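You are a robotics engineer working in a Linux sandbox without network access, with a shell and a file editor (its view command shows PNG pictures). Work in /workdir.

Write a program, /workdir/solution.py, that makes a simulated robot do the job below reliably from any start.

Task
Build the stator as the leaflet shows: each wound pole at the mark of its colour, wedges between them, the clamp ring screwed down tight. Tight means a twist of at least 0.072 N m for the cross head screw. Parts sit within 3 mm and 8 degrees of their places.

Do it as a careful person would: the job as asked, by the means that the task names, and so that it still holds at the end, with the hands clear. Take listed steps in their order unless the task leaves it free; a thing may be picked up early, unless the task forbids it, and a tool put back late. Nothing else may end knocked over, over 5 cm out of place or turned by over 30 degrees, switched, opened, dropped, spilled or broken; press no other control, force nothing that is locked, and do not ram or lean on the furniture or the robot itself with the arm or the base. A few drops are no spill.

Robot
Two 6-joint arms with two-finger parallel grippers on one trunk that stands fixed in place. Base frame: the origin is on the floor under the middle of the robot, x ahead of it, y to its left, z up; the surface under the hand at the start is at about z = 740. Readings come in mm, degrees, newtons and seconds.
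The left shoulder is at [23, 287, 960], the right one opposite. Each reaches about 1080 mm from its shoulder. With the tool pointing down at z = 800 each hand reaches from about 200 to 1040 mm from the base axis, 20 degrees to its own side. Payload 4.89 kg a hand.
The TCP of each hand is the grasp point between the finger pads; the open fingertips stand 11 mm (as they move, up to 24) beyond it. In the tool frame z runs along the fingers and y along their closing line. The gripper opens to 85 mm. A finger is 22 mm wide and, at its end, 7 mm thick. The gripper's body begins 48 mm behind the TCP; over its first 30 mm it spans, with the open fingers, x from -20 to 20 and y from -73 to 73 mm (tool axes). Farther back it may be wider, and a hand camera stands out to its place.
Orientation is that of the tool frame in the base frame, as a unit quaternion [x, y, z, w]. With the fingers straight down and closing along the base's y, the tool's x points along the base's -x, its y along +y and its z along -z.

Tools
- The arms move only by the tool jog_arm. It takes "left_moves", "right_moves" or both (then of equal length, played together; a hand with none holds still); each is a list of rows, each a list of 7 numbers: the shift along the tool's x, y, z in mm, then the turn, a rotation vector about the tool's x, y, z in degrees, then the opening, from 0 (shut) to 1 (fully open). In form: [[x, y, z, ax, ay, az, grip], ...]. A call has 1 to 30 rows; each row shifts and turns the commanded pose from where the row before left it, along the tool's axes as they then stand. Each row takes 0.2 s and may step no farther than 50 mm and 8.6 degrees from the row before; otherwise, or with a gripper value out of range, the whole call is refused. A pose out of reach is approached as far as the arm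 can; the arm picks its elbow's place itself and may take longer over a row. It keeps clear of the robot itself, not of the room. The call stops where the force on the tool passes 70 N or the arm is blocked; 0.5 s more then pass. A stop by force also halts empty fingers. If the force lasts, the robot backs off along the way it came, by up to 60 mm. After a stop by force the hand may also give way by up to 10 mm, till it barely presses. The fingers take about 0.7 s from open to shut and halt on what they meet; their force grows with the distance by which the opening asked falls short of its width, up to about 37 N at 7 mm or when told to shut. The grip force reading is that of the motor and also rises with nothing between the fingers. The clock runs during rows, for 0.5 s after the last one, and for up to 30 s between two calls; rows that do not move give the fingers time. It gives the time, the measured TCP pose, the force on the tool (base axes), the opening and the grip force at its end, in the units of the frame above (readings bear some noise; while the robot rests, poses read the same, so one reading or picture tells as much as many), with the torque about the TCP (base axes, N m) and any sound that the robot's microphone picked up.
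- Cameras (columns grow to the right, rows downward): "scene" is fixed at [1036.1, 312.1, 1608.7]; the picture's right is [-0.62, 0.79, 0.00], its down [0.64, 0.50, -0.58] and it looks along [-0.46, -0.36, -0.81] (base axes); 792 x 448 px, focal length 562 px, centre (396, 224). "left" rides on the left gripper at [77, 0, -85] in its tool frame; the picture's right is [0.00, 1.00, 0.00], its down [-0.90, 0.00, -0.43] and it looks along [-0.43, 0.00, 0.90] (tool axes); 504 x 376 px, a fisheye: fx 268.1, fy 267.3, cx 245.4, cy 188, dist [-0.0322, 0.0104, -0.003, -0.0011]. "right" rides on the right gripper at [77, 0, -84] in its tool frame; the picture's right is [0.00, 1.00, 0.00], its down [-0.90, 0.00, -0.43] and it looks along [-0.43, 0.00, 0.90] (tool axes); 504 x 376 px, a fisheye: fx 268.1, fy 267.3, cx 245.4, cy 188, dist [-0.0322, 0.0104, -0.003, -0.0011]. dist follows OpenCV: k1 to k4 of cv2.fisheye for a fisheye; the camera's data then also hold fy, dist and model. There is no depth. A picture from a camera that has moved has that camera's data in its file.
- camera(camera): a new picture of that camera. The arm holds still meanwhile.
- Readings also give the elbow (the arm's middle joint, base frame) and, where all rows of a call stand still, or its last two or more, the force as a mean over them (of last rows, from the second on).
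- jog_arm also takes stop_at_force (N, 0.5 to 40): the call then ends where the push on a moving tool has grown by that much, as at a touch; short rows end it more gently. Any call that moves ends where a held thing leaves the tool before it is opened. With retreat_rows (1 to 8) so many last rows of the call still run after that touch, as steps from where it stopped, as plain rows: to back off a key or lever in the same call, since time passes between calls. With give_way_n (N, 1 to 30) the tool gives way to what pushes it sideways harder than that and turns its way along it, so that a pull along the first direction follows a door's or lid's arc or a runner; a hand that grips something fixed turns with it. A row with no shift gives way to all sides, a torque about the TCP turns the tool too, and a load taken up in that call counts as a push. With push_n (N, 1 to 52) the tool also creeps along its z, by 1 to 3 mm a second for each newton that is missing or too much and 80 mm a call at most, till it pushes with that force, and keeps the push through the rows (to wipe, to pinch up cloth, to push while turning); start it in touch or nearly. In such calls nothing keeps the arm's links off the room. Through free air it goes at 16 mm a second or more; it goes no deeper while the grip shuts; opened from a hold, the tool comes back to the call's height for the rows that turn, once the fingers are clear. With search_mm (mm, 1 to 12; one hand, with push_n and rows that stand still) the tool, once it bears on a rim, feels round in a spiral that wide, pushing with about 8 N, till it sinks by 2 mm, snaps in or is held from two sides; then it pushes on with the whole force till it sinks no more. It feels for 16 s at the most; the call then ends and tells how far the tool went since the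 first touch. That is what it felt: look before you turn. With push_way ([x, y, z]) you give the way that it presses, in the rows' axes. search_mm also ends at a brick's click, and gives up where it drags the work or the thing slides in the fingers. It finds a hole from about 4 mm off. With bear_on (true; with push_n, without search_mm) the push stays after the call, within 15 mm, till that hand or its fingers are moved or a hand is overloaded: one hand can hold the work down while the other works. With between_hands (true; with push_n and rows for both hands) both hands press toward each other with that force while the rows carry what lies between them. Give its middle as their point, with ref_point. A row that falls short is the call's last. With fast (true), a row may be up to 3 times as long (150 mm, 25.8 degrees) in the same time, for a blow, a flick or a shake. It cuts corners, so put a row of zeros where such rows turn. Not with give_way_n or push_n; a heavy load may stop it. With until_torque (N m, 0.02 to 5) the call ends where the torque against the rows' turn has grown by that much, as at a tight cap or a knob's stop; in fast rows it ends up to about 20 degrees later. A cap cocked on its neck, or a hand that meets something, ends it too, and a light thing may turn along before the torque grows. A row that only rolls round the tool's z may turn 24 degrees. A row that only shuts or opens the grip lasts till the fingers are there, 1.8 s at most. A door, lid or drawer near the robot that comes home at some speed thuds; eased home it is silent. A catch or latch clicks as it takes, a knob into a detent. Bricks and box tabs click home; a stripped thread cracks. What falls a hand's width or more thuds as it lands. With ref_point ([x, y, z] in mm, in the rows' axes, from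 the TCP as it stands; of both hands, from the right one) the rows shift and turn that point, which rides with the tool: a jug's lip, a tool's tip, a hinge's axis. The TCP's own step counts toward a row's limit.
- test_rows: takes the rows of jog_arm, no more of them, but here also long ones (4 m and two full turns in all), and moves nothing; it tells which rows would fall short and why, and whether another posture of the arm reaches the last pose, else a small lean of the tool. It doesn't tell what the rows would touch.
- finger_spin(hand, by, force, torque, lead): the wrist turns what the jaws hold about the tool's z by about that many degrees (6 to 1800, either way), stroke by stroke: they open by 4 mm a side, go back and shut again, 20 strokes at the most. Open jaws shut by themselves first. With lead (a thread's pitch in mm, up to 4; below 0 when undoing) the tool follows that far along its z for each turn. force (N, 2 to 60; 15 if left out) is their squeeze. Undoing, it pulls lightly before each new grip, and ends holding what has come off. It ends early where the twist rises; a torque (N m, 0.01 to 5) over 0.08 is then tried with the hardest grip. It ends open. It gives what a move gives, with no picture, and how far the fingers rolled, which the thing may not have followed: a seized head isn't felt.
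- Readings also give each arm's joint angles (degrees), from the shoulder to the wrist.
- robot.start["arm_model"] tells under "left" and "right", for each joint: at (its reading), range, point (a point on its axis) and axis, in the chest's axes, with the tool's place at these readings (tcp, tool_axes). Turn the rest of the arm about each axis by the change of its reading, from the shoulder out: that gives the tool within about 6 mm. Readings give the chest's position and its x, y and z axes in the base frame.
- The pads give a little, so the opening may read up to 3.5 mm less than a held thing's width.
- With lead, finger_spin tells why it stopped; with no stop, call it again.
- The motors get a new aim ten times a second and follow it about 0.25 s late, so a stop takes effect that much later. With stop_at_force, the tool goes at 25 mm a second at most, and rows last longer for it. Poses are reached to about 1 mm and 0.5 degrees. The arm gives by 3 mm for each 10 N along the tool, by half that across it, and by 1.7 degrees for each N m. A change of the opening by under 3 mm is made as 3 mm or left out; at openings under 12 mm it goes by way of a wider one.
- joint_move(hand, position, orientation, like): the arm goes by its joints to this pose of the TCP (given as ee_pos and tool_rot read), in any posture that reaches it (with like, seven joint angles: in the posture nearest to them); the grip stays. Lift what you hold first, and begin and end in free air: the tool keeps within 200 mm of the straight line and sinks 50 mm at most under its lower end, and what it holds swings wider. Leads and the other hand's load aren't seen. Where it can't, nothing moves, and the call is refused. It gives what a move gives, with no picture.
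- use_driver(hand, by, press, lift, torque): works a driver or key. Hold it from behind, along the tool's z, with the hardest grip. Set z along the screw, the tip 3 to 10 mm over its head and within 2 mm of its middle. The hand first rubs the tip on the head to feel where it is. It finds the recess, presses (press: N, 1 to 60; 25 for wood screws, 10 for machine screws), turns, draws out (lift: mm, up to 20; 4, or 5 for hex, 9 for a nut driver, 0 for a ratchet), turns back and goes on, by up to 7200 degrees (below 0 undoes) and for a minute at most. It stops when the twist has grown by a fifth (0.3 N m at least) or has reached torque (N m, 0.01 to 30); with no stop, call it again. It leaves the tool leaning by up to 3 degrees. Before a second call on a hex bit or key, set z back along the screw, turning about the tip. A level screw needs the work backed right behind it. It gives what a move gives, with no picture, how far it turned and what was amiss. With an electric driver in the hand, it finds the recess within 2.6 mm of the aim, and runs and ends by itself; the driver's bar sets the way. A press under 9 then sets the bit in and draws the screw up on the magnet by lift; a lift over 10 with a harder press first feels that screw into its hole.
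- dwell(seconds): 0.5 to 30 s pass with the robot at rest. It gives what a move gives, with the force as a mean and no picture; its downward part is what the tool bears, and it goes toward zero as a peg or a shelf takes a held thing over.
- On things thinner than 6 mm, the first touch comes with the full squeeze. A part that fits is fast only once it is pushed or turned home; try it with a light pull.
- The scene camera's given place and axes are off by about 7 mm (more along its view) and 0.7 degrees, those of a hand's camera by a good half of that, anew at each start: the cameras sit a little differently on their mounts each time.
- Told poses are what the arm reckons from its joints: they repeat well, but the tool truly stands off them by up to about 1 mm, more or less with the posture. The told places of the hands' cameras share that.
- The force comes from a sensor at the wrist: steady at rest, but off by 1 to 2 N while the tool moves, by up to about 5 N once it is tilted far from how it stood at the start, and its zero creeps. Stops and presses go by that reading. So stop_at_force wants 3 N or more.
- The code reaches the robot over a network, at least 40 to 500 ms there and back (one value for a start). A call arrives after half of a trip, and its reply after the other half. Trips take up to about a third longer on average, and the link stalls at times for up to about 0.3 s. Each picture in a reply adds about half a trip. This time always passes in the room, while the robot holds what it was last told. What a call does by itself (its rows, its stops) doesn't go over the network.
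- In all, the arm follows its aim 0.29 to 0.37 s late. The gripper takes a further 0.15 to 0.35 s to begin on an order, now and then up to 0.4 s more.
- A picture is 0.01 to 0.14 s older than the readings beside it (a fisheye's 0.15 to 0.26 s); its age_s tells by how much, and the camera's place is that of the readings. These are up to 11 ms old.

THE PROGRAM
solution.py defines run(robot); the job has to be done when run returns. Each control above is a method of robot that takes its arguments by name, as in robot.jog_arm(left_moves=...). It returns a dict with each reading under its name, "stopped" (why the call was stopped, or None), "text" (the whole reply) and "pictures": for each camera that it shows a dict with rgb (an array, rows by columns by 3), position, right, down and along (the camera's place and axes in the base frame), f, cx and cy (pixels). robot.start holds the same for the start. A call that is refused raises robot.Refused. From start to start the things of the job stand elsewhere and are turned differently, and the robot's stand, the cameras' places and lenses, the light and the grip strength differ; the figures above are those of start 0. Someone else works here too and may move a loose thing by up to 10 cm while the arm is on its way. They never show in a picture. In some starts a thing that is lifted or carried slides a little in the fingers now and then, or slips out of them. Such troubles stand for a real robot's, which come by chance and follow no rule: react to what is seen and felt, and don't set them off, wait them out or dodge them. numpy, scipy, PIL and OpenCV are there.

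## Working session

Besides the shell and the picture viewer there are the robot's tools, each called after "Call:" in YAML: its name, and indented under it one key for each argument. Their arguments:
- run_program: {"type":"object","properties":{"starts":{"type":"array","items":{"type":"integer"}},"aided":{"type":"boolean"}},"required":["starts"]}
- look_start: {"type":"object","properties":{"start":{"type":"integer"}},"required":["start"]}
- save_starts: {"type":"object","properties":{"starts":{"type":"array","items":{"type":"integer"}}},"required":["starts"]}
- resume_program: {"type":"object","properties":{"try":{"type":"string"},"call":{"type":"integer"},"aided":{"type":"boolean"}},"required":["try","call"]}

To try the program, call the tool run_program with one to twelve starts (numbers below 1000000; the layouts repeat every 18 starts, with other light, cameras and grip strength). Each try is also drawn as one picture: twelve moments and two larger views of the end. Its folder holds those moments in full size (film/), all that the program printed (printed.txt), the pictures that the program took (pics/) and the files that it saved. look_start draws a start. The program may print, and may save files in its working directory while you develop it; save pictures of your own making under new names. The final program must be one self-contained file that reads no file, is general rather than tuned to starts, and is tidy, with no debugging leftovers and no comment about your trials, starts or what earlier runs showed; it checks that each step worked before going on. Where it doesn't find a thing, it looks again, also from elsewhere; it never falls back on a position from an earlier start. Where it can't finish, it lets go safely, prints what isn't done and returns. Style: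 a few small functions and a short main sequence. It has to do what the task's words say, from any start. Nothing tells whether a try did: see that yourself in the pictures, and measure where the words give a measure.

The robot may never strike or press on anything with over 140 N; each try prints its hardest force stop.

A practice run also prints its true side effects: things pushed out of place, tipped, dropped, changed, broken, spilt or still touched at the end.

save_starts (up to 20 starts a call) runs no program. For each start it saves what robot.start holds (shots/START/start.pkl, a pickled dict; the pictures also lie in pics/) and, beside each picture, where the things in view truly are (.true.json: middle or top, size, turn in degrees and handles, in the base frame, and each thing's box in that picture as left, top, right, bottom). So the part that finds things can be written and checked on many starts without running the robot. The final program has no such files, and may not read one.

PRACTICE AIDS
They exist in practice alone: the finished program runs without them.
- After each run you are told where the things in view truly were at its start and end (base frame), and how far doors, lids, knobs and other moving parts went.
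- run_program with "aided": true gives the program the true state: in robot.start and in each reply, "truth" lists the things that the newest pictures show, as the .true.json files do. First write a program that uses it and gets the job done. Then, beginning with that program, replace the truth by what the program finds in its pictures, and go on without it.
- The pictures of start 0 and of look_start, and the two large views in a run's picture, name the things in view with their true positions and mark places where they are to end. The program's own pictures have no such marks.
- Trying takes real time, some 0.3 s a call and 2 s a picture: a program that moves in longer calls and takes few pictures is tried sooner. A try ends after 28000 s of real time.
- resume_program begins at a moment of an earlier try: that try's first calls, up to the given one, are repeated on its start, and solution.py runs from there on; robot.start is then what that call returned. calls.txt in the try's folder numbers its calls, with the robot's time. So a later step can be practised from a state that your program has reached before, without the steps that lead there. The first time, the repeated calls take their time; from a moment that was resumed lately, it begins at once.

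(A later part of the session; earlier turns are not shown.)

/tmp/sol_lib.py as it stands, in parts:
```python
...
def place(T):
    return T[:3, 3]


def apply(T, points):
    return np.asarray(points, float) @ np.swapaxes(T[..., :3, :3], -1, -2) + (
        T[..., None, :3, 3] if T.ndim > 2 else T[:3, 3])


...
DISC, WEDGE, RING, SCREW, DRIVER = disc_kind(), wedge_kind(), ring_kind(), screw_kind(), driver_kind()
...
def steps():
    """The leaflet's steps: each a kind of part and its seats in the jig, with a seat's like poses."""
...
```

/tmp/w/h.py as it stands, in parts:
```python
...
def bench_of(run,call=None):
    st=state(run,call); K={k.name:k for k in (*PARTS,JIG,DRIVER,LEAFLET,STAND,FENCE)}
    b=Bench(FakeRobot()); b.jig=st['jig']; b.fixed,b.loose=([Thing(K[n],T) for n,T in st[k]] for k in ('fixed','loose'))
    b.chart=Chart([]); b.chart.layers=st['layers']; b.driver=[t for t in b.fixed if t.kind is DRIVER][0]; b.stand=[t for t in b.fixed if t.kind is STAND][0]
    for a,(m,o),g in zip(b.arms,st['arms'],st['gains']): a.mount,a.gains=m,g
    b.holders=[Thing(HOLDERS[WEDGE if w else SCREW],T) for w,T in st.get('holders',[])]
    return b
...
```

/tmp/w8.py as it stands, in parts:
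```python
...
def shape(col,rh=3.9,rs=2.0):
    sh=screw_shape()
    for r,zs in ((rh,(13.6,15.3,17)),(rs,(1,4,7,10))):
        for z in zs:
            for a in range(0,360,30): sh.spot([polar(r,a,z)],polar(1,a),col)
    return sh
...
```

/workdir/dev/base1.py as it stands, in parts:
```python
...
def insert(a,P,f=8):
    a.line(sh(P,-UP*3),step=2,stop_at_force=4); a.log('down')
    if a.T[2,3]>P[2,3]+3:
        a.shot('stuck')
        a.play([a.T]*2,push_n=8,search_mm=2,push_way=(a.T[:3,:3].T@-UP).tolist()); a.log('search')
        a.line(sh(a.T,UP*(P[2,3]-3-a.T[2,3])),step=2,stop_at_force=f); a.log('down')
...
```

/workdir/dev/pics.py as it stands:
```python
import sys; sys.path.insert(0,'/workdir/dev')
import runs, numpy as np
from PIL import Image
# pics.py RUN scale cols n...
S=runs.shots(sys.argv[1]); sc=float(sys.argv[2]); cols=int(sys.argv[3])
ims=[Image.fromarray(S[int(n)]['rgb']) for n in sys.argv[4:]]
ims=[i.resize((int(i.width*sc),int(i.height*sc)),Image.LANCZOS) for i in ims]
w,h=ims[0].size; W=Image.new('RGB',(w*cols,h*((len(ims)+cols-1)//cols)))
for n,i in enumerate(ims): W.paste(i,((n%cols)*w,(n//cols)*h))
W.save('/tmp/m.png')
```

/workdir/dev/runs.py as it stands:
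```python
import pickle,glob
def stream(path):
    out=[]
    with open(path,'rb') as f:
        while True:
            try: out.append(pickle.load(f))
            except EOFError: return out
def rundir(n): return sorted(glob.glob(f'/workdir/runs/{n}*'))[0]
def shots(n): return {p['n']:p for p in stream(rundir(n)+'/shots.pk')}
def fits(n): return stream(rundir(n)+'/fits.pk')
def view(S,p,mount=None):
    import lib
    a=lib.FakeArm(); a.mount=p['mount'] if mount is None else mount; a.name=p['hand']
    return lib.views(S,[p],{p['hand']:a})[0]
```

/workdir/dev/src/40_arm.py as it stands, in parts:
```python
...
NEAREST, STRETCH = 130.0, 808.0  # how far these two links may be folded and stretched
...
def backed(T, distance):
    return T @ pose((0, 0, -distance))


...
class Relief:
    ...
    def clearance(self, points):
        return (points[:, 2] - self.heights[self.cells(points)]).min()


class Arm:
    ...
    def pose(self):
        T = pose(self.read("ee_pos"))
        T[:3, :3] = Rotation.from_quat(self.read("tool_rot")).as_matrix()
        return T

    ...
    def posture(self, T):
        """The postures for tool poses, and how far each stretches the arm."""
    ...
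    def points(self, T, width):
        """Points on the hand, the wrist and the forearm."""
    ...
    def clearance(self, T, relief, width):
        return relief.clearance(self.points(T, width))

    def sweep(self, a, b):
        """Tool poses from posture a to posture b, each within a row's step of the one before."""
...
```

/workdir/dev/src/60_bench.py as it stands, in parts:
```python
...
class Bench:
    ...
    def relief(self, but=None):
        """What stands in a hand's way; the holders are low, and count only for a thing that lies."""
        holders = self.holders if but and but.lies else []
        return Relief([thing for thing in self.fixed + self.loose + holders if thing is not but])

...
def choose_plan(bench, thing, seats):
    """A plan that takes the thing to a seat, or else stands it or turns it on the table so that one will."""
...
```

```bash
cd /workdir/dev; python3 pics.py 056_start9015 1.3 2 75 78; cat > /tmp/w/t2.py <<'E'
import sys; sys.path.insert(0,'/tmp/w')
from h import *
def why(a,goal,relief):
    load = apply(a.held, a.thing.kind.shape.points) if a.thing else np.zeros((0, 3))
    def cl(T): return relief.clearance(np.vstack([a.points(T, a.width), apply(T, load)]))
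    (start, end), st = a.posture(np.array([a.pose, goal])); print(np.round(start),np.round(end),st,cl(a.pose),cl(goal))
    low,high=sorted((start[2],end[2]))
    for rise,pull in sorted(product((0, 25, 60, 110, 170), (0, 20, 40, 100)), key=sum):
        height, radius = max(low + rise, min(high, 930)), max(start[1] - pull, end[1] - pull, NEAREST)
        stops = [start, *(np.r_[p[0], min(p[1], radius), max(p[2], height), p[3:]] for p in (start, end)), end]
        legs = [a.sweep(x, y) for x, y in zip(stops, stops[1:])]
        print(rise,pull,[(round(max(a.posture(T)[1] for T in l)),round(min(cl(T) for T in l))) if l else None for l in legs])
run='056_start9011'; b=bench_of(run,36); M={m['call']:m for m in runs.stream(runs.rundir(run)+'/moves.pk')}
a=b.arms[0]; a.reading=M[39]['r']; th=[t for t in b.loose if t.kind is DISC][0]
p=choose_plan(b,th,[b.jig@T for T in next(steps())[1][0]]); print(p.grasp.cost, place(b.driver.pose))
why(a,backed(th.pose@p.grasp.before,50),b.relief())
E
OMP_NUM_THREADS=1 python3 /tmp/w/t2.py; sed -n '/^\[54[0-9] /,/^\[546 /p' ../runs/056_start9009/log.txt | cut -c1-200;  grep -E 'FALLEN|FAILURE|find_stand|approach driver' ../runs/056_start9009/log.txt | cut -c1-200
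```

```text
10.0 [931.32123061 297.67463413 746.        ]
[  24.  157. 1149.    0.   -0.  -23.] [ -4. 792. 818. -10.  -3. -15.] [458.76927507 795.86571572] 389.06757159292056 57.02650606477118
0 0 [None, (815, -26), (807, 57)]
0 20 [None, (795, -36), (796, 13)]
25 0 [None, (815, -26), (807, 57)]
0 40 [None, (776, -16), (796, -39)]
25 20 [None, (795, -36), (796, 13)]
60 0 [None, (815, -26), (807, 57)]
25 40 [None, (776, -16), (796, -39)]
60 20 [None, (795, -36), (796, 13)]
0 100 [None, (718, 23), (796, -78)]
60 40 [None, (776, -16), (796, -39)]
110 0 [None, (815, -26), (807, 57)]
25 100 [None, (718, 23), (796, -78)]
110 20 [None, (795, -36), (796, 13)]
110 40 [None, (776, -16), (796, -39)]
60 100 [None, (718, 23), (796, -78)]
170 0 [None, (830, 26), (821, 57)]
170 20 [None, (811, 20), (805, 44)]
110 100 [None, (718, 23), (796, -78)]
170 40 [None, (792, 39), (796, -11)]
170 100 [None, (736, 81), (796, -62)]
[540 1289s]   mv take/jog l 9 {'stop_at_force': 5} [922.7, 197.7, 924.0] F [-0.8, 2.4, -0.8] Mz -0.2 w 60.8  
[541 1291s]   mv fingers/jog l 1  [922.6, 197.7, 924.4] F [-0.6, 2.2, -0.5] Mz -0.21 w 31.6  
[542 1294s]   mv take/jog l 9  [923.2, 198.7, 1004.2] F [-0.6, 1.8, -1.9] Mz -0.18 w 31.6  
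[543 1294s] FIT see_held/see_held driver pic [80] 0.32->0.50 d [0.6, -1.3, -0.4, 0.1, 2.1, -0.0] at [926.0, 198.4, 825.6] 0 
[543 1294s] FIT see_held/see_held driver pic [80] 0.41->0.56 d [-1.5, 0.0, 1.3, -0.0, 1.8, -0.0] at [924.7, 198.5, 827.3] 0 
[543 1294s] TIP [119.2, -1.0, 130.8] axis [0.2, 1.6] pad [-2.6, 1.7, 172.5]
[544 1297s]   mv travel/jog l 6  [875.1, 74.9, 1000.3] F [-0.9, 1.8, -1.1] Mz -0.13 w 0.0 stopped in row 4 (left hand): the held thing left the tool; the commanded pose is now the measured one 
[545 1299s]   mv jog/jog l 5  [875.5, 74.5, 1000.0] F [-0.8, 2.2, -1.1] Mz -0.16 w 0.0  
[545 1299s] FAILURE the driver slipped out of the fingers
[546 1301s]   mv travel/jog l 5  [849.4, 170.2, 1081.2] F [0.6, 1.4, -0.8] Mz -0.04 w 0.0  
[548 1304s]   mv travel/jog l 4  [699.4, 169.6, 1079.3] F [1.5, 0.6, -0.6] Mz 0.01 w 0.0  
[550 1307s]   mv travel/jog l 6  [480.0, 170.0, 1080.4] F [1.2, 1.0, -0.9] Mz 0.01 w 0.0  
[552 1311s]   mv travel/jog l 9  [350.4, 399.7, 1151.5] F [1.0, 0.4, -1.0] Mz 0.03 w 0.0  
[553 1315s]   mv travel/jog r 16  [849.2, -169.2, 1078.3] F [0.1, 0.7, 0.8] Mz -0.05 w 0.0  
[555 1318s]   mv travel/jog r 4  [699.6, -170.1, 1079.4] F [-0.2, 0.4, 0.2] Mz -0.02 w 0.0  
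[557 1321s]   mv travel/jog r 6  [480.5, -170.8, 1080.2] F [-0.1, 0.2, -0.4] Mz -0.01 w 0.0  
[559 1325s]   mv travel/jog r 9  [349.9, -399.2, 1149.8] F [0.2, 0.6, 0.1] Mz -0.01 w 0.0  
[559 1325s] FIT locate/fits_lying driver pic [81, 84] 0.01->0.59 d [36.5, 99.1, 0.0, 0.0, 0.0, -56.7] at [916.0, 167.1, 756.2] -57 
[559 1325s] FIT locate/fits_lying driver pic [84, 81] 0.02->0.38 d [171.4, -87.2, 0.0, 0.0, 0.0, 126.6] at [1094.9, -87.2, 756.2] 127 
[560 1334s]   mv travel/jog l 20  [891.8, 72.7, 928.5] F [0.0, 1.4, -0.6] Mz 0.0 w 0.0  
[561 1336s]   mv travel/jog l 2  [930.6, 62.2, 872.6] F [0.5, 0.9, -1.2] Mz 0.0 w 0.0  
[563 1338s]   mv travel/jog l 1  [930.6, 62.4, 897.1] F [0.6, 0.8, -1.2] Mz -0.01 w 0.0  
[564 1342s]   mv travel/jog l 11  [956.3, 70.7, 897.5] F [0.7, 1.1, -0.4] Mz -0.04 w 0.0  
[565 1344s]   mv travel/jog l 1  [956.1, 72.2, 880.0] F [0.6, 1.2, -0.5] Mz -0.03 w 0.0  
[567 1346s]   mv travel/jog l 3  [858.7, 94.3, 879.7] F [0.5, 1.3, -1.4] Mz -0.05 w 0.0  
[568 1350s]   mv travel/jog l 15  [907.0, 142.9, 881.0] F [-1.0, 0.9, -0.3] Mz -0.05 w 0.0  
[569 1352s]   mv travel/jog l 1  [906.9, 142.5, 843.3] F [-0.9, 1.4, -0.5] Mz -0.1 w 0.0  
[570 1352s] FALLEN driver pics [87, 88, 89] guess [972.0, 81.0, 756.0] 0.59 [973.7, 82.5, 756.2] head -58.0 tilt 90.0  4s
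[571 1358s]   mv fingers/jog l 1  [906.9, 142.6, 843.3] F [-0.5, 1.5, -0.8] Mz -0.11 w 60.1  
[572 1362s]   mv travel/jog l 10  [977.6, 76.1, 843.5] F [-1.6, 0.9, -0.8] Mz 0.09 w 60.1  
[573 1363s]   mv travel/jog l 1  [978.2, 76.1, 803.3] F [-0.8, 1.3, -1.2] Mz 0.02 w 60.1  
[574 1363s] FIT pick_up_driver/approach driver pic [90] 0.61->0.62 d [0.1, -0.3, 0.0, 0.0, -0.0, 0.0] at [919.6, 169.2, 756.2] -58 
[575 1365s]   mv take/jog l 1  [985.9, 61.6, 785.0] F [-1.4, 0.7, -0.9] Mz 0.08 w 60.1  
[576 1368s]   mv take/jog l 9 {'stop_at_force': 5} [995.7, 48.2, 765.2] F [-0.7, 1.2, -0.8] Mz 0.02 w 60.1  
[577 1369s]   mv settle/jog l 1  [994.8, 49.0, 765.1] F [-1.3, 1.5, -1.0] Mz 0.06 w 60.1  
[578 1371s]   mv fingers/jog l 1  [994.8, 49.0, 765.2] F [-1.1, 1.4, -0.9] Mz 0.06 w 33.5  
[579 1374s]   mv take/jog l 9  [994.4, 48.7, 845.7] F [-1.2, 1.1, -1.9] Mz 0.04 w 33.5  
[580 1377s]   mv travel/jog l 9  [660.1, 75.2, 846.3] F [-0.1, 0.4, -1.8] Mz 0.02 w 33.5  
[581 1378s]   mv travel/jog l 2  [660.7, 74.7, 795.5] F [-0.9, 0.4, -1.3] Mz 0.1 w 33.5  
[582 1378s] FIT see_held/see_held driver pic [91] 0.50->0.62 d [0.1, -0.9, -1.9, 2.3, 1.9, 0.0] at [661.5, 216.7, 779.3] -139 
[582 1378s] FIT see_held/see_held driver pic [91] 0.50->0.64 d [-0.1, 0.0, -1.9, -0.0, 3.9, -0.0] at [661.6, 216.3, 773.9] -120 
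[582 1378s] TIP [-122.1, -1.1, -74.8] axis [-178.9, -3.6] pad [-6.7, -1.4, 146.3]
[583 1380s]   mv set_in/jog l 1  [659.1, 74.0, 787.8] F [-0.7, 0.8, -1.5] Mz 0.09 w 33.5  
[584 1384s]   mv lower/jog l 12 {'stop_at_force': 4} [658.5, 74.1, 766.6] F [-0.5, 0.3, -0.6] Mz 0.1 w 33.5 stopped in row 12 (left hand): the force on the tool changed by as much as was asked; the co
[585 1386s]   mv fingers/jog l 1  [658.4, 74.0, 766.7] F [-0.6, 0.2, -1.0] Mz 0.09 w 61.7  
[586 1388s]   mv release/jog l 2  [658.4, 74.3, 790.9] F [-0.8, 0.1, -1.6] Mz 0.1 w 61.7  
[587 1389s]   mv release/jog l 2  [657.9, 89.4, 811.6] F [-0.9, 0.4, -1.8] Mz 0.09 w 61.7  
[588 1391s]   mv fingers/jog l 1  [657.9, 89.2, 811.6] F [-0.9, 0.3, -1.7] Mz 0.1 w 0.0  
[589 1393s]   mv travel/jog l 2  [657.6, 89.4, 876.0] F [-0.8, 0.3, -1.0] Mz 0.07 w 0.0  
[590 1399s]   mv travel/jog l 29  [635.7, 90.1, 875.4] F [0.6, 0.7, -1.1] Mz 0.02 w 0.0  
[592 1402s]   mv travel/jog l 1  [635.6, 90.1, 876.5] F [0.6, 0.8, -0.9] Mz 0.02 w 0.0  
[593 1405s]   mv travel/jog l 14  [691.7, 99.3, 876.1] F [1.0, 0.9, -1.1] Mz 0.0 w 0.0  
[595 1407s]   mv travel/jog l 1  [691.6, 99.1, 876.2] F [1.0, 0.7, -1.1] Mz 0.0 w 0.0  
[596 1411s]   mv travel/jog l 14  [664.8, 148.5, 876.5] F [1.8, 0.7, -1.2] Mz 0.02 w 0.0  
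[597 1411s] FALLEN driver pics [92, 93, 94] guess [661.0, 114.0, 756.0] 0.61 [659.4, 114.6, 756.2] head -89.0 tilt 90.0  4s
[598 1418s]   mv fingers/jog l 1  [664.9, 148.4, 876.5] F [1.6, 0.7, -1.1] Mz 0.02 w 60.5  
[599 1424s]   mv travel/jog l 23  [660.2, 1.8, 876.4] F [2.3, 0.2, 0.1] Mz 0.22 w 60.5  
[600 1425s]   mv travel/jog l 2  [660.5, 2.2, 798.0] F [1.9, 0.7, -0.3] Mz 0.19 w 60.5  
[601 1425s] FIT pick_up_driver/approach driver pic [95] 0.44->0.49 d [0.0, -2.0, 0.0, 0.0, 0.0, 0.1] at [658.4, 215.1, 756.2] -89 
[602 1427s]   mv take/jog l 1  [660.5, 18.0, 782.1] F [2.1, 0.7, 0.2] Mz 0.19 w 60.5  
[603 1430s]   mv take/jog l 9 {'stop_at_force': 5} [660.7, 36.2, 764.2] F [2.6, 1.2, 0.3] Mz 0.24 w 60.5  
[604 1432s]   mv fingers/jog l 1  [660.7, 35.9, 764.3] F [3.0, 1.0, 0.3] Mz 0.26 w 33.5  
[605 1435s]   mv take/jog l 9  [660.0, 36.3, 844.1] F [2.9, 0.9, -0.9] Mz 0.26 w 33.5  
[606 1437s]   mv travel/jog l 3  [660.3, 36.6, 930.3] F [2.3, 1.0, -0.8] Mz 0.22 w 33.5  
[607 1441s]   mv travel/jog l 16  [916.8, 201.0, 1010.3] F [-1.9, 1.3, -2.2] Mz -0.01 w 33.5  
[608 1441s] FIT see_held/see_held driver pic [96] 0.18->0.37 d [2.0, -0.4, -1.3, -0.6, 0.4, 0.0] at [923.7, 195.2, 829.8] -30 
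[608 1441s] FIT see_held/see_held driver pic [96] 0.34->0.51 d [2.6, 0.0, -2.1, 0.1, -2.9, -0.0] at [932.6, 190.6, 829.0] -30 
[608 1441s] TIP [110.3, -1.9, 145.2] axis [-0.5, -2.6] pad [-6.1, 0.3, 177.5]
[609 1444s]   mv set_in/jog l 1  [917.0, 202.7, 987.4] F [-0.7, 1.6, -2.3] Mz -0.09 w 33.5  
[610 1445s]   mv settle/jog l 1  [915.6, 202.4, 986.8] F [-0.5, 0.9, -2.1] Mz -0.04 w 33.5  
[611 1446s]   mv settle/jog l 1  [917.1, 203.0, 986.8] F [-0.8, 1.2, -2.8] Mz -0.05 w 33.5  
[612 1448s]   mv settle/jog l 1  [915.7, 202.2, 987.2] F [-0.8, 2.0, -2.5] Mz -0.12 w 33.5  
[613 1455s]   mv lower/jog l 30 {'stop_at_force': 4} [915.2, 202.8, 929.5] F [-1.1, 1.0, -1.0] Mz -0.04 w 33.5 stopped in row 30 (left hand): the force on the tool changed by as much as was asked; the
[614 1457s]   mv fingers/jog l 1  [915.2, 202.7, 929.5] F [-1.2, 1.0, -1.4] Mz -0.04 w 61.7  
[615 1458s]   mv release/jog l 1  [915.1, 202.8, 953.8] F [-0.7, 1.6, -1.8] Mz -0.11 w 61.7  
[616 1460s]   mv release/jog l 2  [901.5, 211.0, 973.2] F [-0.6, 1.0, -1.0] Mz -0.05 w 61.7  
[617 1461s]   mv fingers/jog l 1  [901.5, 210.7, 973.0] F [-0.6, 1.1, -1.2] Mz -0.07 w 61.7  
[618 1463s]   mv travel/jog l 3  [883.4, 205.2, 961.9] F [-0.5, 1.7, -1.4] Mz -0.19 w 61.7  
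[619 1463s] FIT use_driver/approach driver pic [97] 0.47->0.55 d [0.3, 1.0, 0.0, 0.0, 0.0, 0.0] at [925.0, 198.3, 746.0] -30 
[620 1463s] FIT use_driver/find_stand driver's stand pic [98] 0.38->0.44 d [0.2, -0.7, 0.0, 0.0, 0.0, 0.0] at [925.2, 197.6, 740.0] 0 
[621 1466s]   mv take/jog l 2  [900.0, 202.7, 942.2] F [-0.8, 1.6, -1.1] Mz -0.15 w 61.7  
[622 1469s]   mv take/jog l 9 {'stop_at_force': 5} [916.3, 199.2, 925.6] F [-1.0, 1.0, -0.9] Mz -0.09 w 61.7  
[623 1470s]   mv settle/jog l 1  [916.6, 200.2, 924.9] F [-0.9, 1.4, -1.6] Mz -0.14 w 61.7  
[624 1472s]   mv fingers/jog l 1  [916.9, 200.2, 924.2] F [-0.8, 1.5, -1.4] Mz -0.14 w 33.2  
[625 1475s]   mv take/jog l 9  [917.5, 200.2, 1005.0] F [-1.0, 1.2, -2.6] Mz -0.12 w 33.2  
[626 1475s] FIT see_held/see_held driver pic [99] 0.39->0.52 d [-0.2, -0.5, -0.2, -0.2, -0.2, -0.0] at [925.8, 197.3, 826.6] -30 
[626 1475s] FIT see_held/see_held driver pic [99] 0.50->0.52 d [-2.8, -0.0, 1.4, 0.0, -0.8, 0.0] at [924.8, 197.5, 828.2] -30 
[626 1475s] TIP [114.9, -1.1, 134.6] axis [-0.1, -0.8] pad [-1.3, -0.0, 172.5]
[627 1478s]   mv travel/jog l 6  [821.8, -24.4, 995.2] F [0.2, 1.7, -2.2] Mz -0.19 w 33.2  
[628 1481s]   mv idle_twists/jog l 7  [825.0, -19.7, 996.5] F [-1.6, 0.9, -2.2] Mz 0.11 w 33.2  
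[629 1482s]   mv idle_twists/jog l 2  [824.4, -20.1, 995.8] F [-1.2, 1.5, -1.9] Mz -0.01 w 33.2  
[630 1484s]   mv idle_twists/jog l 2  [823.0, -22.6, 996.2] F [-1.1, 1.5, -2.1] Mz -0.08 w 33.2  
[631 1485s]   mv idle_twists/jog l 2  [823.2, -23.3, 995.7] F [-0.6, 1.5, -2.2] Mz -0.15 w 33.2  
[632 1487s]   mv idle_twists/jog l 2  [821.9, -25.2, 995.9] F [-0.7, 1.6, -1.7] Mz -0.18 w 33.2  
[633 1488s]   mv idle_twists/jog l 2  [821.9, -25.1, 995.5] F [-0.7, 1.0, -2.0] Mz -0.13 w 33.2  
[634 1490s]   mv idle_twists/jog l 2  [822.8, -27.4, 996.4] F [0.5, 1.7, -1.5] Mz -0.14 w 33.2  
[635 1491s]   mv idle_twists/jog l 2  [823.8, -28.7, 995.8] F [0.7, 1.3, -1.8] Mz -0.08 w 33.2  
[636 1491s] FIT see_held/see_held driver pic [100] 0.57->0.60 d [-0.6, -0.3, 0.2, 0.1, 0.1, 0.0] at [826.7, -26.7, 819.0] 25 
[636 1491s] FIT see_held/see_held driver pic [100] 0.57->0.60 d [-0.1, 0.0, 0.1, -0.0, 0.3, 0.0] at [826.6, -26.8, 819.0] 25 
[636 1491s] TIP [115.4, -1.1, 133.9] axis [0.0, -0.7] pad [-0.9, 0.5, 172.3]
[636 1491s] FIT drive_screw/seeming_shift clamp ring pic [100] 0.54->0.62 d [1.3, -0.7, 0.0, 0.0, 0.0, 0.0] at [866.8, -91.5, 788.0] 90 | true clamp rin d[-15.2, 8.5, 0.0] yaw 30.0 tilt 0 z [788.0, 79
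[637 1494s]   mv set_tip/jog l 1  [824.9, -28.1, 982.1] F [1.4, 1.4, -1.8] Mz -0.03 w 33.2  
[638 1496s]   mv lower/jog l 17 {'stop_at_force': 3} [824.4, -28.0, 978.6] F [0.2, 1.9, -1.1] Mz -0.1 w 33.2 stopped in row 6 (left hand): the force on the tool changed by as much as was asked; the co
[638 1496s] IDLE [-0.08, -0.14, -0.13, -0.18, -0.15, -0.08, -0.01, 0.11]
[639 1500s]   mv turn_screw/jog l 14 {'push_n': 10, 'until_torque': 0.64} [826.0, -22.4, 977.9] F [-2.1, -0.8, 9.3] Mz 0.04 w 33.2  
[639 1500s] STROKE tip [-0.2, 0.7, -1.1] -> [-0.1, -3.7, -1.7]  (-159.0, [785.0, 803.0], [-1.8, 0.7])
[640 1501s]   mv swing_back/jog l 1  [827.3, -22.1, 987.8] F [-1.3, 0.7, -2.4] Mz 0.08 w 33.2  
[641 1505s]   mv swing_back/jog l 14  [825.0, -28.0, 991.7] F [0.8, 1.8, -2.2] Mz -0.11 w 33.2  
[642 1505s] FIT see_held/see_held driver pic [101] 0.43->0.55 d [0.1, -0.1, -0.6, -0.4, 2.0, -0.0] at [825.9, -30.9, 814.8] 25 
[642 1505s] FIT see_held/see_held driver pic [101] 0.45->0.55 d [0.2, -0.0, -0.7, -0.0, 2.1, -0.0] at [825.8, -31.0, 814.7] 25 
[642 1505s] TIP [121.3, -1.7, 128.8] axis [-0.6, 2.0] pad [-1.3, 0.4, 172.6]
[643 1507s]   mv set_tip/jog l 1  [824.6, -29.2, 983.6] F [0.8, 1.7, -1.1] Mz -0.11 w 33.2  
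[644 1509s]   mv set_tip/jog l 1  [824.4, -30.1, 982.3] F [0.9, 1.8, -1.2] Mz -0.09 w 33.2  
[645 1511s]   mv lower/jog l 17 {'stop_at_force': 3} [824.2, -30.3, 979.1] F [1.0, 1.2, -0.1] Mz -0.04 w 33.2 stopped in row 7 (left hand): the force on the tool changed by as much as was asked; the c
[646 1515s]   mv turn_screw/jog l 14 {'push_n': 10, 'until_torque': 0.64} [826.1, -20.9, 977.7] F [-3.4, -1.6, 10.6] Mz 0.04 w 33.2  
[646 1515s] STROKE tip [-0.7, -0.2, -0.8] -> [-0.6, -4.2, -2.2]  (109.0, [784.0, 802.0], [-1.8, 0.7])
[647 1516s]   mv swing_back/jog l 1  [827.8, -20.0, 988.7] F [-1.7, 1.6, -2.8] Mz 0.06 w 33.2  
[648 1520s]   mv swing_back/jog l 14  [824.9, -29.1, 993.0] F [0.8, 1.3, -1.5] Mz -0.07 w 33.2  
[649 1520s] FIT see_held/see_held driver pic [102] 0.37->0.55 d [-0.9, -0.9, -0.8, 0.5, 1.5, -0.0] at [825.9, -29.0, 815.4] 25 
[649 1520s] FIT see_held/see_held driver pic [102] 0.37->0.55 d [-0.5, 0.0, -0.9, 0.0, 1.6, 0.0] at [825.9, -29.0, 815.4] 25 
[649 1520s] TIP [121.0, -1.5, 130.0] axis [-0.1, 1.4] pad [-1.0, 1.6, 173.2]
[650 1522s]   mv set_tip/jog l 1  [823.5, -28.1, 981.9] F [1.3, 1.3, -1.2] Mz -0.04 w 33.2  
[651 1524s]   mv set_tip/jog l 1  [824.6, -27.4, 984.1] F [1.1, 1.6, -1.7] Mz -0.07 w 33.2  
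[652 1526s]   mv lower/jog l 18 {'stop_at_force': 3} [824.4, -27.0, 979.4] F [0.7, 1.7, -0.7] Mz -0.03 w 33.2 stopped in row 7 (left hand): the force on the tool changed by as much as was asked; the c
[653 1530s]   mv turn_screw/jog l 14 {'push_n': 10, 'until_torque': 0.64} [826.5, -22.7, 977.5] F [-3.1, -2.0, 9.2] Mz 0.05 w 32.9  
[653 1530s] STROKE tip [-0.5, 0.5, -1.1] -> [-1.4, -5.3, -3.0]  (19.0, [784.0, 802.0], [-1.8, 0.7])
[654 1532s]   mv swing_back/jog l 1  [828.4, -21.9, 988.6] F [-1.5, 1.3, -2.6] Mz 0.07 w 32.9  
[655 1536s]   mv swing_back/jog l 14  [824.8, -27.4, 992.9] F [1.4, 2.0, -1.2] Mz -0.08 w 32.9  
[656 1536s] FIT see_held/see_held driver pic [103] 0.34->0.56 d [-0.0, 0.5, 0.2, 0.4, 1.7, 0.0] at [824.9, -28.8, 815.8] 25 
[656 1536s] FIT see_held/see_held driver pic [103] 0.45->0.56 d [0.2, -0.0, 0.1, 0.0, 1.9, 0.0] at [824.8, -29.0, 815.8] 25 
[656 1536s] TIP [121.2, -1.0, 129.1] axis [-0.2, 1.8] pad [-1.0, 1.0, 172.7]
[657 1538s]   mv set_tip/jog l 1  [824.2, -28.3, 983.3] F [0.8, 1.3, -1.3] Mz -0.07 w 32.9  
[658 1539s]   mv set_tip/jog l 1  [825.4, -28.5, 983.1] F [1.1, 1.5, -1.6] Mz -0.05 w 32.9  
[659 1540s]   mv set_tip/jog l 1  [825.2, -29.6, 983.1] F [1.7, 1.2, -1.5] Mz 0.0 w 32.9  
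[660 1542s]   mv set_tip/jog l 1  [824.2, -28.9, 982.8] F [1.4, 1.5, -1.6] Mz -0.04 w 32.9  
< truncated lines 158-1305 >
...9} [925.1, -73.2, 979.9] F [-3.1, 1.1, 9.6] Mz 0.11 w 29.4  
[1551 3329s] STROKE tip [-0.3, 0.5, -4.9] -> [-1.4, 1.2, -6.1]  False
[1552 3330s]   mv swing_back/jog l 1  [926.0, -74.2, 993.3] F [-0.6, 0.4, -3.1] Mz 0.04 w 29.4  
[1553 3334s]   mv swing_back/jog l 14  [916.9, -84.3, 997.7] F [0.4, 1.1, -2.8] Mz -0.16 w 29.4  
[1554 3334s] FIT see_held/see_held driver pic [225] 0.42->0.57 d [-0.7, -0.6, 0.2, -0.4, 0.1, -0.0] at [942.1, -94.2, 815.4] 20 
[1554 3334s] FIT see_held/see_held driver pic [225] 0.54->0.57 d [-0.7, 0.0, 0.2, -0.0, 0.1, -0.0] at [942.2, -94.3, 815.4] 20 
[1554 3334s] TIP [119.9, -2.3, 139.9] axis [-0.4, 0.1] pad [-3.8, 1.3, 179.7]
[1555 3336s]   mv set_tip/jog l 1  [918.1, -84.1, 989.3] F [0.1, 1.7, -2.1] Mz -0.24 w 29.4  
[1556 3340s]   mv lower/jog l 18 {'stop_at_force': 3} [917.7, -84.0, 980.8] F [0.0, 1.4, -1.0] Mz -0.19 w 29.4 stopped in row 11 (left hand): the force on the tool changed by as much as was asked; the
[1557 3341s]   mv turn_screw/jog l 2 {'push_n': 10, 'until_torque': 0.45} [917.7, -81.4, 979.1] F [-1.5, 2.8, 8.0] Mz -0.16 w 29.4  
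[1558 3342s]   mv turn_screw/jog l 2 {'push_n': 10, 'until_torque': 0.58} [918.2, -79.6, 979.3] F [-1.5, 2.1, 8.5] Mz -0.14 w 29.4  
[1559 3344s]   mv turn_screw/jog l 2 {'push_n': 10, 'until_torque': 0.53} [919.8, -77.8, 979.4] F [-0.5, 1.1, 7.1] Mz -0.08 w 29.4  
[1560 3345s]   mv turn_screw/jog l 2 {'push_n': 10, 'until_torque': 0.5} [920.2, -77.0, 979.5] F [-1.5, 0.6, 8.9] Mz -0.07 w 29.4  
[1561 3347s]   mv turn_screw/jog l 2 {'push_n': 10, 'until_torque': 0.53} [921.6, -75.2, 979.7] F [-1.0, 0.3, 9.0] Mz -0.05 w 29.4  
[1562 3348s]   mv turn_screw/jog l 2 {'push_n': 10, 'until_torque': 0.51} [923.9, -74.7, 979.7] F [-3.5, 0.0, 9.4] Mz 0.09 w 29.4  
[1563 3350s]   mv turn_screw/jog l 2 {'push_n': 10, 'until_torque': 0.49} [926.1, -73.8, 979.8] F [-4.0, 0.8, 11.1] Mz 0.07 w 29.4  
[1563 3350s] STROKE tip [-0.6, 0.2, -4.8] -> [-1.2, 1.5, -6.1]  False
[1564 3351s]   mv swing_back/jog l 1  [926.1, -74.2, 993.4] F [-0.5, 0.5, -2.5] Mz 0.03 w 29.4  
[1565 3355s]   mv swing_back/jog l 14  [918.8, -82.7, 997.9] F [0.7, 1.2, -2.8] Mz -0.18 w 29.4  
[1566 3355s] FIT see_held/see_held driver pic [226] 0.40->0.56 d [-0.1, -0.9, 0.1, -0.4, 0.4, 0.0] at [942.7, -93.9, 815.6] 20 
[1566 3355s] FIT see_held/see_held driver pic [226] 0.54->0.56 d [-0.1, -0.0, 0.1, -0.0, 0.4, 0.0] at [942.7, -93.9, 815.6] 20 
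[1566 3355s] TIP [120.6, -3.3, 139.2] axis [-0.4, 0.4] pad [-3.7, 2.2, 179.7]
[1567 3358s]   mv set_tip/jog l 1  [917.1, -83.6, 988.7] F [0.2, 1.4, -1.9] Mz -0.2 w 29.4  
[1568 3359s]   mv set_tip/jog l 1  [917.7, -82.7, 988.1] F [0.1, 1.1, -2.4] Mz -0.16 w 29.4  
[1569 3360s]   mv set_tip/jog l 1  [917.9, -83.8, 988.1] F [0.1, 1.3, -2.8] Mz -0.19 w 29.4  
[1570 3363s]   mv lower/jog l 17 {'stop_at_force': 3} [918.2, -83.6, 981.5] F [0.0, 1.8, -1.4] Mz -0.22 w 29.4 stopped in row 10 (left hand): the force on the tool changed by as much as was asked; the
[1571 3365s]   mv turn_screw/jog l 2 {'push_n': 10, 'until_torque': 0.45} [917.4, -80.8, 979.2] F [-1.6, 2.2, 8.5] Mz -0.15 w 29.4  
[1572 3366s]   mv turn_screw/jog l 2 {'push_n': 10, 'until_torque': 0.58} [918.3, -79.0, 979.2] F [-1.8, 1.9, 8.1] Mz -0.16 w 29.4  
[1573 3368s]   mv turn_screw/jog l 2 {'push_n': 10, 'until_torque': 0.53} [918.9, -77.5, 979.2] F [-2.4, 0.7, 8.0] Mz -0.1 w 29.4  
[1574 3369s]   mv turn_screw/jog l 2 {'push_n': 10, 'until_torque': 0.5} [921.6, -75.8, 979.3] F [-2.6, 0.7, 9.1] Mz -0.09 w 29.4  
[1575 3370s]   mv turn_screw/jog l 2 {'push_n': 10, 'until_torque': 0.53} [922.3, -75.5, 979.3] F [-3.3, -0.2, 9.7] Mz 0.0 w 29.4  
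[1576 3372s]   mv turn_screw/jog l 2 {'push_n': 10, 'until_torque': 0.51} [924.8, -74.3, 979.4] F [-3.8, -0.6, 9.8] Mz 0.0 w 29.4  
[1577 3373s]   mv turn_screw/jog l 2 {'push_n': 10, 'until_torque': 0.49} [927.2, -73.3, 979.6] F [-3.9, 1.2, 11.5] Mz 0.06 w 29.4  
[1577 3373s] STROKE tip [0.3, -0.1, -3.9] -> [-1.0, 2.5, -6.4]  False
[1578 3375s]   mv swing_back/jog l 1  [927.0, -74.0, 993.7] F [-0.6, 0.4, -2.6] Mz 0.04 w 29.4  
[1579 3379s]   mv swing_back/jog l 14  [919.8, -83.0, 998.2] F [0.0, 1.7, -2.5] Mz -0.23 w 29.4  
[1580 3379s] FIT see_held/see_held driver pic [227] 0.42->0.58 d [-1.0, 1.4, -0.3, -1.2, -0.4, -0.0] at [945.2, -94.9, 815.9] 20 
[1580 3379s] FIT see_held/see_held driver pic [227] 0.51->0.57 d [0.5, 0.0, -0.6, -0.0, 0.1, -0.0] at [945.3, -94.9, 815.6] 20 
[1580 3379s] TIP [119.7, -4.2, 140.2] axis [-1.2, -0.4] pad [-2.7, 0.5, 179.9]
[1581 3381s]   mv set_tip/jog l 1  [918.3, -84.4, 988.8] F [0.3, 1.6, -2.8] Mz -0.21 w 29.4  
[1582 3382s]   mv set_tip/jog l 1  [919.7, -84.6, 988.2] F [0.0, 2.0, -1.8] Mz -0.26 w 29.4  
[1583 3384s]   mv set_tip/jog l 1  [918.4, -84.1, 989.2] F [-0.1, 1.6, -2.2] Mz -0.21 w 29.4  
[1584 3385s]   mv set_tip/jog l 1  [918.2, -85.0, 988.9] F [0.0, 1.5, -2.3] Mz -0.21 w 29.4  
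[1585 3386s]   mv set_tip/jog l 1  [919.4, -84.5, 988.8] F [0.5, 1.7, -2.8] Mz -0.21 w 29.4  
[1586 3390s]   mv lower/jog l 18 {'stop_at_force': 3} [918.7, -84.5, 980.6] F [0.0, 1.5, -1.4] Mz -0.19 w 29.4 stopped in row 12 (left hand): the force on the tool changed by as much as was asked; the
[1587 3391s]   mv turn_screw/jog l 2 {'push_n': 10, 'until_torque': 0.45} [918.5, -83.2, 979.3] F [-1.7, 2.6, 8.3] Mz -0.22 w 29.4  
[1588 3393s]   mv turn_screw/jog l 2 {'push_n': 10, 'until_torque': 0.58} [919.9, -80.2, 979.3] F [-0.9, 1.0, 6.8] Mz -0.15 w 29.4  
[1589 3394s]   mv turn_screw/jog l 2 {'push_n': 10, 'until_torque': 0.53} [919.7, -78.3, 979.1] F [-0.5, 0.5, 8.4] Mz -0.06 w 29.4  
[1590 3396s]   mv turn_screw/jog l 2 {'push_n': 10, 'until_torque': 0.5} [920.0, -78.5, 979.1] F [-0.8, 0.9, 8.3] Mz -0.06 w 29.4  
[1591 3397s]   mv turn_screw/jog l 2 {'push_n': 10, 'until_torque': 0.53} [922.9, -75.9, 979.3] F [-1.2, 0.2, 10.2] Mz 0.02 w 29.4  
[1592 3399s]   mv turn_screw/jog l 2 {'push_n': 10, 'until_torque': 0.51} [923.5, -75.6, 979.1] F [-0.5, 1.0, 8.7] Mz 0.09 w 29.4  
[1593 3400s]   mv turn_screw/jog l 2 {'push_n': 10, 'until_torque': 0.49} [925.7, -75.1, 979.4] F [-2.6, 1.6, 11.3] Mz 0.12 w 29.4  
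[1593 3400s] STROKE tip [-0.6, 0.1, -5.2] -> [-1.0, 1.3, -6.6]  False
[1594 3402s]   mv swing_back/jog l 1  [924.7, -75.8, 993.3] F [-0.7, 0.3, -2.7] Mz 0.03 w 29.4  
[1595 3406s]   mv swing_back/jog l 14  [919.8, -84.4, 998.2] F [0.8, 1.4, -2.8] Mz -0.18 w 29.4  
[1596 3406s] FIT see_held/see_held driver pic [228] 0.40->0.59 d [1.0, -0.7, -0.2, -0.3, 0.8, -0.0] at [942.5, -95.2, 815.3] 20 
[1596 3406s] FIT see_held/see_held driver pic [228] 0.54->0.59 d [1.3, -0.0, -0.3, 0.0, 0.9, 0.0] at [942.5, -95.2, 815.2] 20 
[1596 3406s] TIP [121.9, -2.1, 138.6] axis [-0.3, 0.8] pad [-3.8, 1.3, 180.1]
[1597 3408s]   mv set_tip/jog l 1  [917.8, -83.7, 988.3] F [0.4, 1.8, -2.0] Mz -0.22 w 29.4  
[1598 3409s]   mv set_tip/jog l 1  [918.9, -83.9, 988.9] F [0.2, 2.0, -1.7] Mz -0.26 w 29.4  
[1599 3411s]   mv lower/jog l 17 {'stop_at_force': 3} [918.2, -83.3, 984.6] F [0.0, 1.5, -1.9] Mz -0.21 w 29.4 stopped in row 7 (left hand): the force on the tool changed by as much as was asked; the 
[1600 3413s]   mv turn_screw/jog l 2 {'push_n': 10, 'until_torque': 0.45} [918.0, -82.6, 983.0] F [-1.2, 3.3, 7.9] Mz -0.17 w 29.4  
[1601 3414s]   mv turn_screw/jog l 2 {'push_n': 10, 'until_torque': 0.58} [917.7, -79.1, 982.7] F [-0.3, 2.8, 9.0] Mz -0.05 w 29.4  
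[1602 3416s]   mv turn_screw/jog l 2 {'push_n': 10, 'until_torque': 0.53} [919.5, -78.6, 983.0] F [0.0, 1.4, 8.2] Mz 0.1 w 29.4  
[1603 3417s]   mv turn_screw/jog l 2 {'push_n': 10, 'until_torque': 0.5} [919.9, -76.1, 982.9] F [-1.6, 0.9, 9.0] Mz 0.28 w 29.4  
[1604 3419s]   mv turn_screw/jog l 1  [919.4, -76.3, 982.7] F [-0.7, 2.1, 9.1] Mz -0.06 w 29.4  
[1604 3419s] STROKE tip [-0.3, 0.9, -1.3] -> [-0.3, -0.7, -2.8] held False
[1605 3420s]   mv swing_back/jog l 1  [919.3, -77.5, 993.8] F [-0.8, 0.8, -3.1] Mz -0.06 w 29.4  
[1606 3422s]   mv swing_back/jog l 7  [917.1, -84.0, 997.3] F [0.8, 0.8, -2.3] Mz -0.14 w 29.4  
[1607 3422s] FIT see_held/see_held driver pic [229] 0.28->0.50 d [-1.9, 0.5, -2.3, -0.2, -0.2, -0.0] at [940.9, -93.1, 812.3] 20 
[1607 3422s] FIT see_held/see_held driver pic [229] 0.27->0.57 d [0.1, 0.0, -3.2, 0.0, 0.2, 0.0] at [941.5, -92.9, 811.3] 20 
[1607 3422s] TIP [123.6, -1.4, 141.4] axis [-0.3, 0.6] pad [-3.8, 0.5, 183.3]
[1608 3425s]   mv set_tip/jog l 1  [918.1, -84.2, 992.4] F [-0.1, 1.3, -1.8] Mz -0.17 w 29.4  
[1609 3426s]   mv set_tip/jog l 1  [916.9, -84.7, 992.5] F [0.7, 1.9, -1.9] Mz -0.23 w 29.4  
[1610 3429s]   mv lower/jog l 18 {'stop_at_force': 3} [917.0, -84.1, 983.9] F [0.1, 1.8, -0.5] Mz -0.2 w 29.4 stopped in row 12 (left hand): the force on the tool changed by as much as was asked; the 
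[1611 3431s]   mv turn_screw/jog l 2 {'push_n': 10, 'until_torque': 0.45} [917.1, -82.5, 983.8] F [-1.6, 3.0, 10.0] Mz -0.18 w 29.4  
[1612 3432s]   mv turn_screw/jog l 2 {'push_n': 10, 'until_torque': 0.58} [917.4, -80.0, 983.8] F [-2.4, 3.8, 10.8] Mz -0.22 w 29.4  
[1613 3434s]   mv turn_screw/jog l 2 {'push_n': 10, 'until_torque': 0.53} [919.1, -78.6, 983.7] F [-0.4, 1.0, 8.1] Mz -0.12 w 29.4  
[1614 3435s]   mv turn_screw/jog l 2 {'push_n': 10, 'until_torque': 0.5} [918.9, -76.4, 982.6] F [-1.9, 1.5, 7.5] Mz 0.09 w 29.4  
[1615 3437s]   mv turn_screw/jog l 2 {'push_n': 10, 'until_torque': 0.53} [921.4, -76.5, 983.1] F [-2.4, 0.2, 8.8] Mz 0.41 w 29.4  
[1616 3438s]   mv turn_screw/jog l 1  [919.9, -76.6, 983.0] F [-1.0, 1.4, 7.0] Mz -0.09 w 29.4  
[1616 3438s] STROKE tip [0.2, 1.0, -5.0] -> [-1.0, -0.3, -5.9] held False
[1617 3439s]   mv swing_back/jog l 1  [921.2, -77.6, 996.6] F [-1.2, 0.8, -2.9] Mz 0.01 w 29.4  
[1618 3442s]   mv swing_back/jog l 9  [917.0, -84.1, 1002.6] F [0.8, 1.3, -2.8] Mz -0.17 w 29.4  
[1619 3442s] FIT see_held/see_held driver pic [230] 0.33->0.60 d [0.2, -0.7, -1.0, 0.0, 0.6, 0.0] at [940.6, -92.4, 815.5] 20 
[1619 3442s] FIT see_held/see_held driver pic [230] 0.38->0.60 d [0.6, 0.0, -1.1, -0.0, 0.8, 0.0] at [940.4, -92.5, 815.4] 20 
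[1619 3442s] TIP [124.5, -1.3, 141.9] axis [-0.1, 0.8] pad [-4.0, 1.2, 184.2]
[1620 3446s]   mv travel/jog l 8  [914.5, 192.1, 1020.8] F [0.2, 1.5, -2.4] Mz -0.18 w 29.4  
[1621 3446s] FIT see_held/see_held driver pic [231] 0.22->0.56 d [-1.2, 0.2, -2.4, -0.4, -0.6, 0.0] at [925.6, 196.8, 830.0] -6 
[1621 3446s] FIT see_held/see_held driver pic [231] 0.29->0.59 d [1.2, 0.0, -3.3, -0.0, 0.2, 0.0] at [925.7, 196.8, 829.1] -6 
[1621 3446s] TIP [126.4, -2.4, 144.6] axis [-0.5, 1.0] pad [-5.3, 1.0, 187.5]
[1622 3448s]   mv set_in/jog l 1  [913.5, 191.3, 998.6] F [-0.1, 1.2, -2.4] Mz -0.16 w 29.4  
[1623 3450s]   mv settle/jog l 1  [913.5, 191.3, 998.8] F [0.1, 1.1, -2.6] Mz -0.15 w 29.4  
[1624 3451s]   mv settle/jog l 1  [912.0, 190.7, 998.6] F [0.3, 1.3, -2.1] Mz -0.17 w 29.4  
[1625 3452s]   mv settle/jog l 1  [912.6, 191.9, 998.2] F [0.4, 1.5, -2.8] Mz -0.2 w 29.4  
[1626 3459s]   mv lower/jog l 30 {'stop_at_force': 4} [912.4, 192.0, 939.4] F [0.8, 1.5, -0.9] Mz -0.19 w 29.4  
[1627 3460s]   mv lower/jog l 1 {'stop_at_force': 4} [912.6, 191.9, 939.0] F [0.4, 1.3, -0.6] Mz -0.16 w 29.4 stopped in row 1 (left hand): the force on the tool changed by as much as was asked; the c
[1628 3462s]   mv fingers/jog l 1  [911.4, 192.5, 938.9] F [0.1, 1.3, -1.3] Mz -0.16 w 57.7  
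[1629 3464s]   mv release/jog l 1  [911.6, 192.5, 963.4] F [-0.3, 1.5, -2.2] Mz -0.19 w 57.7  
[1630 3465s]   mv release/jog l 1  [894.7, 193.9, 981.9] F [-0.2, 1.6, -1.4] Mz -0.2 w 57.7  
[1631 3469s]   mv travel/jog l 16  [351.0, 402.1, 1150.5] F [1.9, -0.1, -1.5] Mz -0.03 w 57.7  
[1631 3469s] END 327 MB
[127 303s] FAILURE the yellow pole is not where it was
[152 370s] FALLEN yellow pole pics [27, 28, 29] guess [633.0, 91.0, 770.0] 0.56 [633.4, 91.1, 769.5] head 0.0 tilt 0.0 | true yellow wo d[-0.6, 0.3, -1.5] yaw 25.0 tilt 0 z [740.0, 797.0] 54s
[239 593s] FAILURE the wedge slipped out of the fingers
[264 652s] FALLEN wedge pics [44, 45, 46] guess [762.0, -310.0, 745.0] 0.67 [760.7, -300.7, 763.0] head 0.0 tilt 90.0 | true slot wedg d[0.3, 0.7, 0.1] yaw 0.0 tilt 90 z [756.0, 770.0] 34s
[379 922s] FALLEN wedge pics [58, 59, 60] guess [672.0, -143.0, 750.0] 0.70 [671.6, -143.9, 745.3] head -31.0 tilt 90.0 | true slot wedg d[0.4, 0.8, -0.4] yaw 59.0 tilt 90 z [733.0, 758.0] 34s
[407 1008s] FALLEN wedge pics [63, 64, 65] guess [672.0, -143.0, 768.0] 0.66 [674.0, -142.0, 767.5] head 0.0 tilt 0.0 | true slot wedg d[-0.0, 0.9, -0.5] yaw 99.0 tilt 0 z [740.0, 795.0] 25s
[537 1283s] FIT use_driver/approach driver pic [78] 0.33->0.62 d [2.1, -2.1, 0.0, 0.0, 0.0, 0.0] at [930.7, 196.6, 746.0] 0 
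[538 1283s] FIT use_driver/find_stand driver's stand pic [79] 0.09->0.43 d [-6.0, 0.7, 0.0, 0.0, 0.0, 0.0] at [924.7, 197.3, 740.0] 0 
[545 1299s] FAILURE the driver slipped out of the fingers
[570 1352s] FALLEN driver pics [87, 88, 89] guess [972.0, 81.0, 756.0] 0.59 [973.7, 82.5, 756.2] head -58.0 tilt 90.0  4s
[574 1363s] FIT pick_up_driver/approach driver pic [90] 0.61->0.62 d [0.1, -0.3, 0.0, 0.0, -0.0, 0.0] at [919.6, 169.2, 756.2] -58 
[597 1411s] FALLEN driver pics [92, 93, 94] guess [661.0, 114.0, 756.0] 0.61 [659.4, 114.6, 756.2] head -89.0 tilt 90.0  4s
[601 1425s] FIT pick_up_driver/approach driver pic [95] 0.44->0.49 d [0.0, -2.0, 0.0, 0.0, 0.0, 0.1] at [658.4, 215.1, 756.2] -89 
[619 1463s] FIT use_driver/approach driver pic [97] 0.47->0.55 d [0.3, 1.0, 0.0, 0.0, 0.0, 0.0] at [925.0, 198.3, 746.0] -30 
[620 1463s] FIT use_driver/find_stand driver's stand pic [98] 0.38->0.44 d [0.2, -0.7, 0.0, 0.0, 0.0, 0.0] at [925.2, 197.6, 740.0] 0 
[1203 2616s] FIT use_driver/approach driver pic [164] 0.51->0.59 d [3.4, -0.9, 0.0, 0.0, -0.0, 0.0] at [928.7, 196.7, 746.0] -30 
[1204 2616s] FIT use_driver/find_stand driver's stand pic [165] 0.15->0.43 d [-3.6, 0.6, 0.0, 0.0, 0.0, 0.0] at [925.1, 197.3, 740.0] 0 
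[1311 2832s] FIT use_driver/approach driver pic [182] -0.03->0.04 d [-5.9, 14.5, 0.0, 0.0, 0.0, 0.0] at [919.2, 211.9, 746.0] -30 
[1311 2832s] FAILURE the driver is not where it was
[1337 2888s] FALLEN driver pics [189, 190, 191] guess [906.0, 86.0, 756.0] 0.61 [906.4, 86.0, 753.7] head 152.0 tilt 90.0  4s
[1341 2898s] FIT pick_up_driver/approach driver pic [192] 0.45->0.49 d [-1.9, -0.2, 0.0, 0.0, -0.0, -0.3] at [995.2, 38.2, 753.7] 152 
[1364 2946s] FIT use_driver/approach driver pic [194] 0.36->0.56 d [9.7, -2.8, 0.0, 0.0, 0.0, -0.0] at [934.8, 194.5, 746.0] 60 
[1365 2946s] FIT use_driver/find_stand driver's stand pic [195] 0.08->0.43 d [-10.2, 2.8, 0.0, 0.0, 0.0, 0.0] at [924.6, 197.3, 740.0] 0 
[1373 2960s] FAILURE the left arm has no clear way
[1405 3030s] FALLEN driver pics [204, 205, 206] guess [924.0, 191.0, 848.0] 0.46 [924.2, 193.6, 850.4] head -106.0 tilt 3.0  3s
[1410 3043s] FIT use_driver/approach driver pic [207] 0.55->0.58 d [0.4, 0.5, 0.0, 0.0, -0.0, 0.0] at [925.9, 198.7, 748.1] -6 
[1411 3043s] FIT use_driver/find_stand driver's stand pic [208] 0.29->0.42 d [-1.3, -0.9, 0.0, 0.0, 0.0, 0.0] at [924.6, 197.8, 740.0] 0 
```

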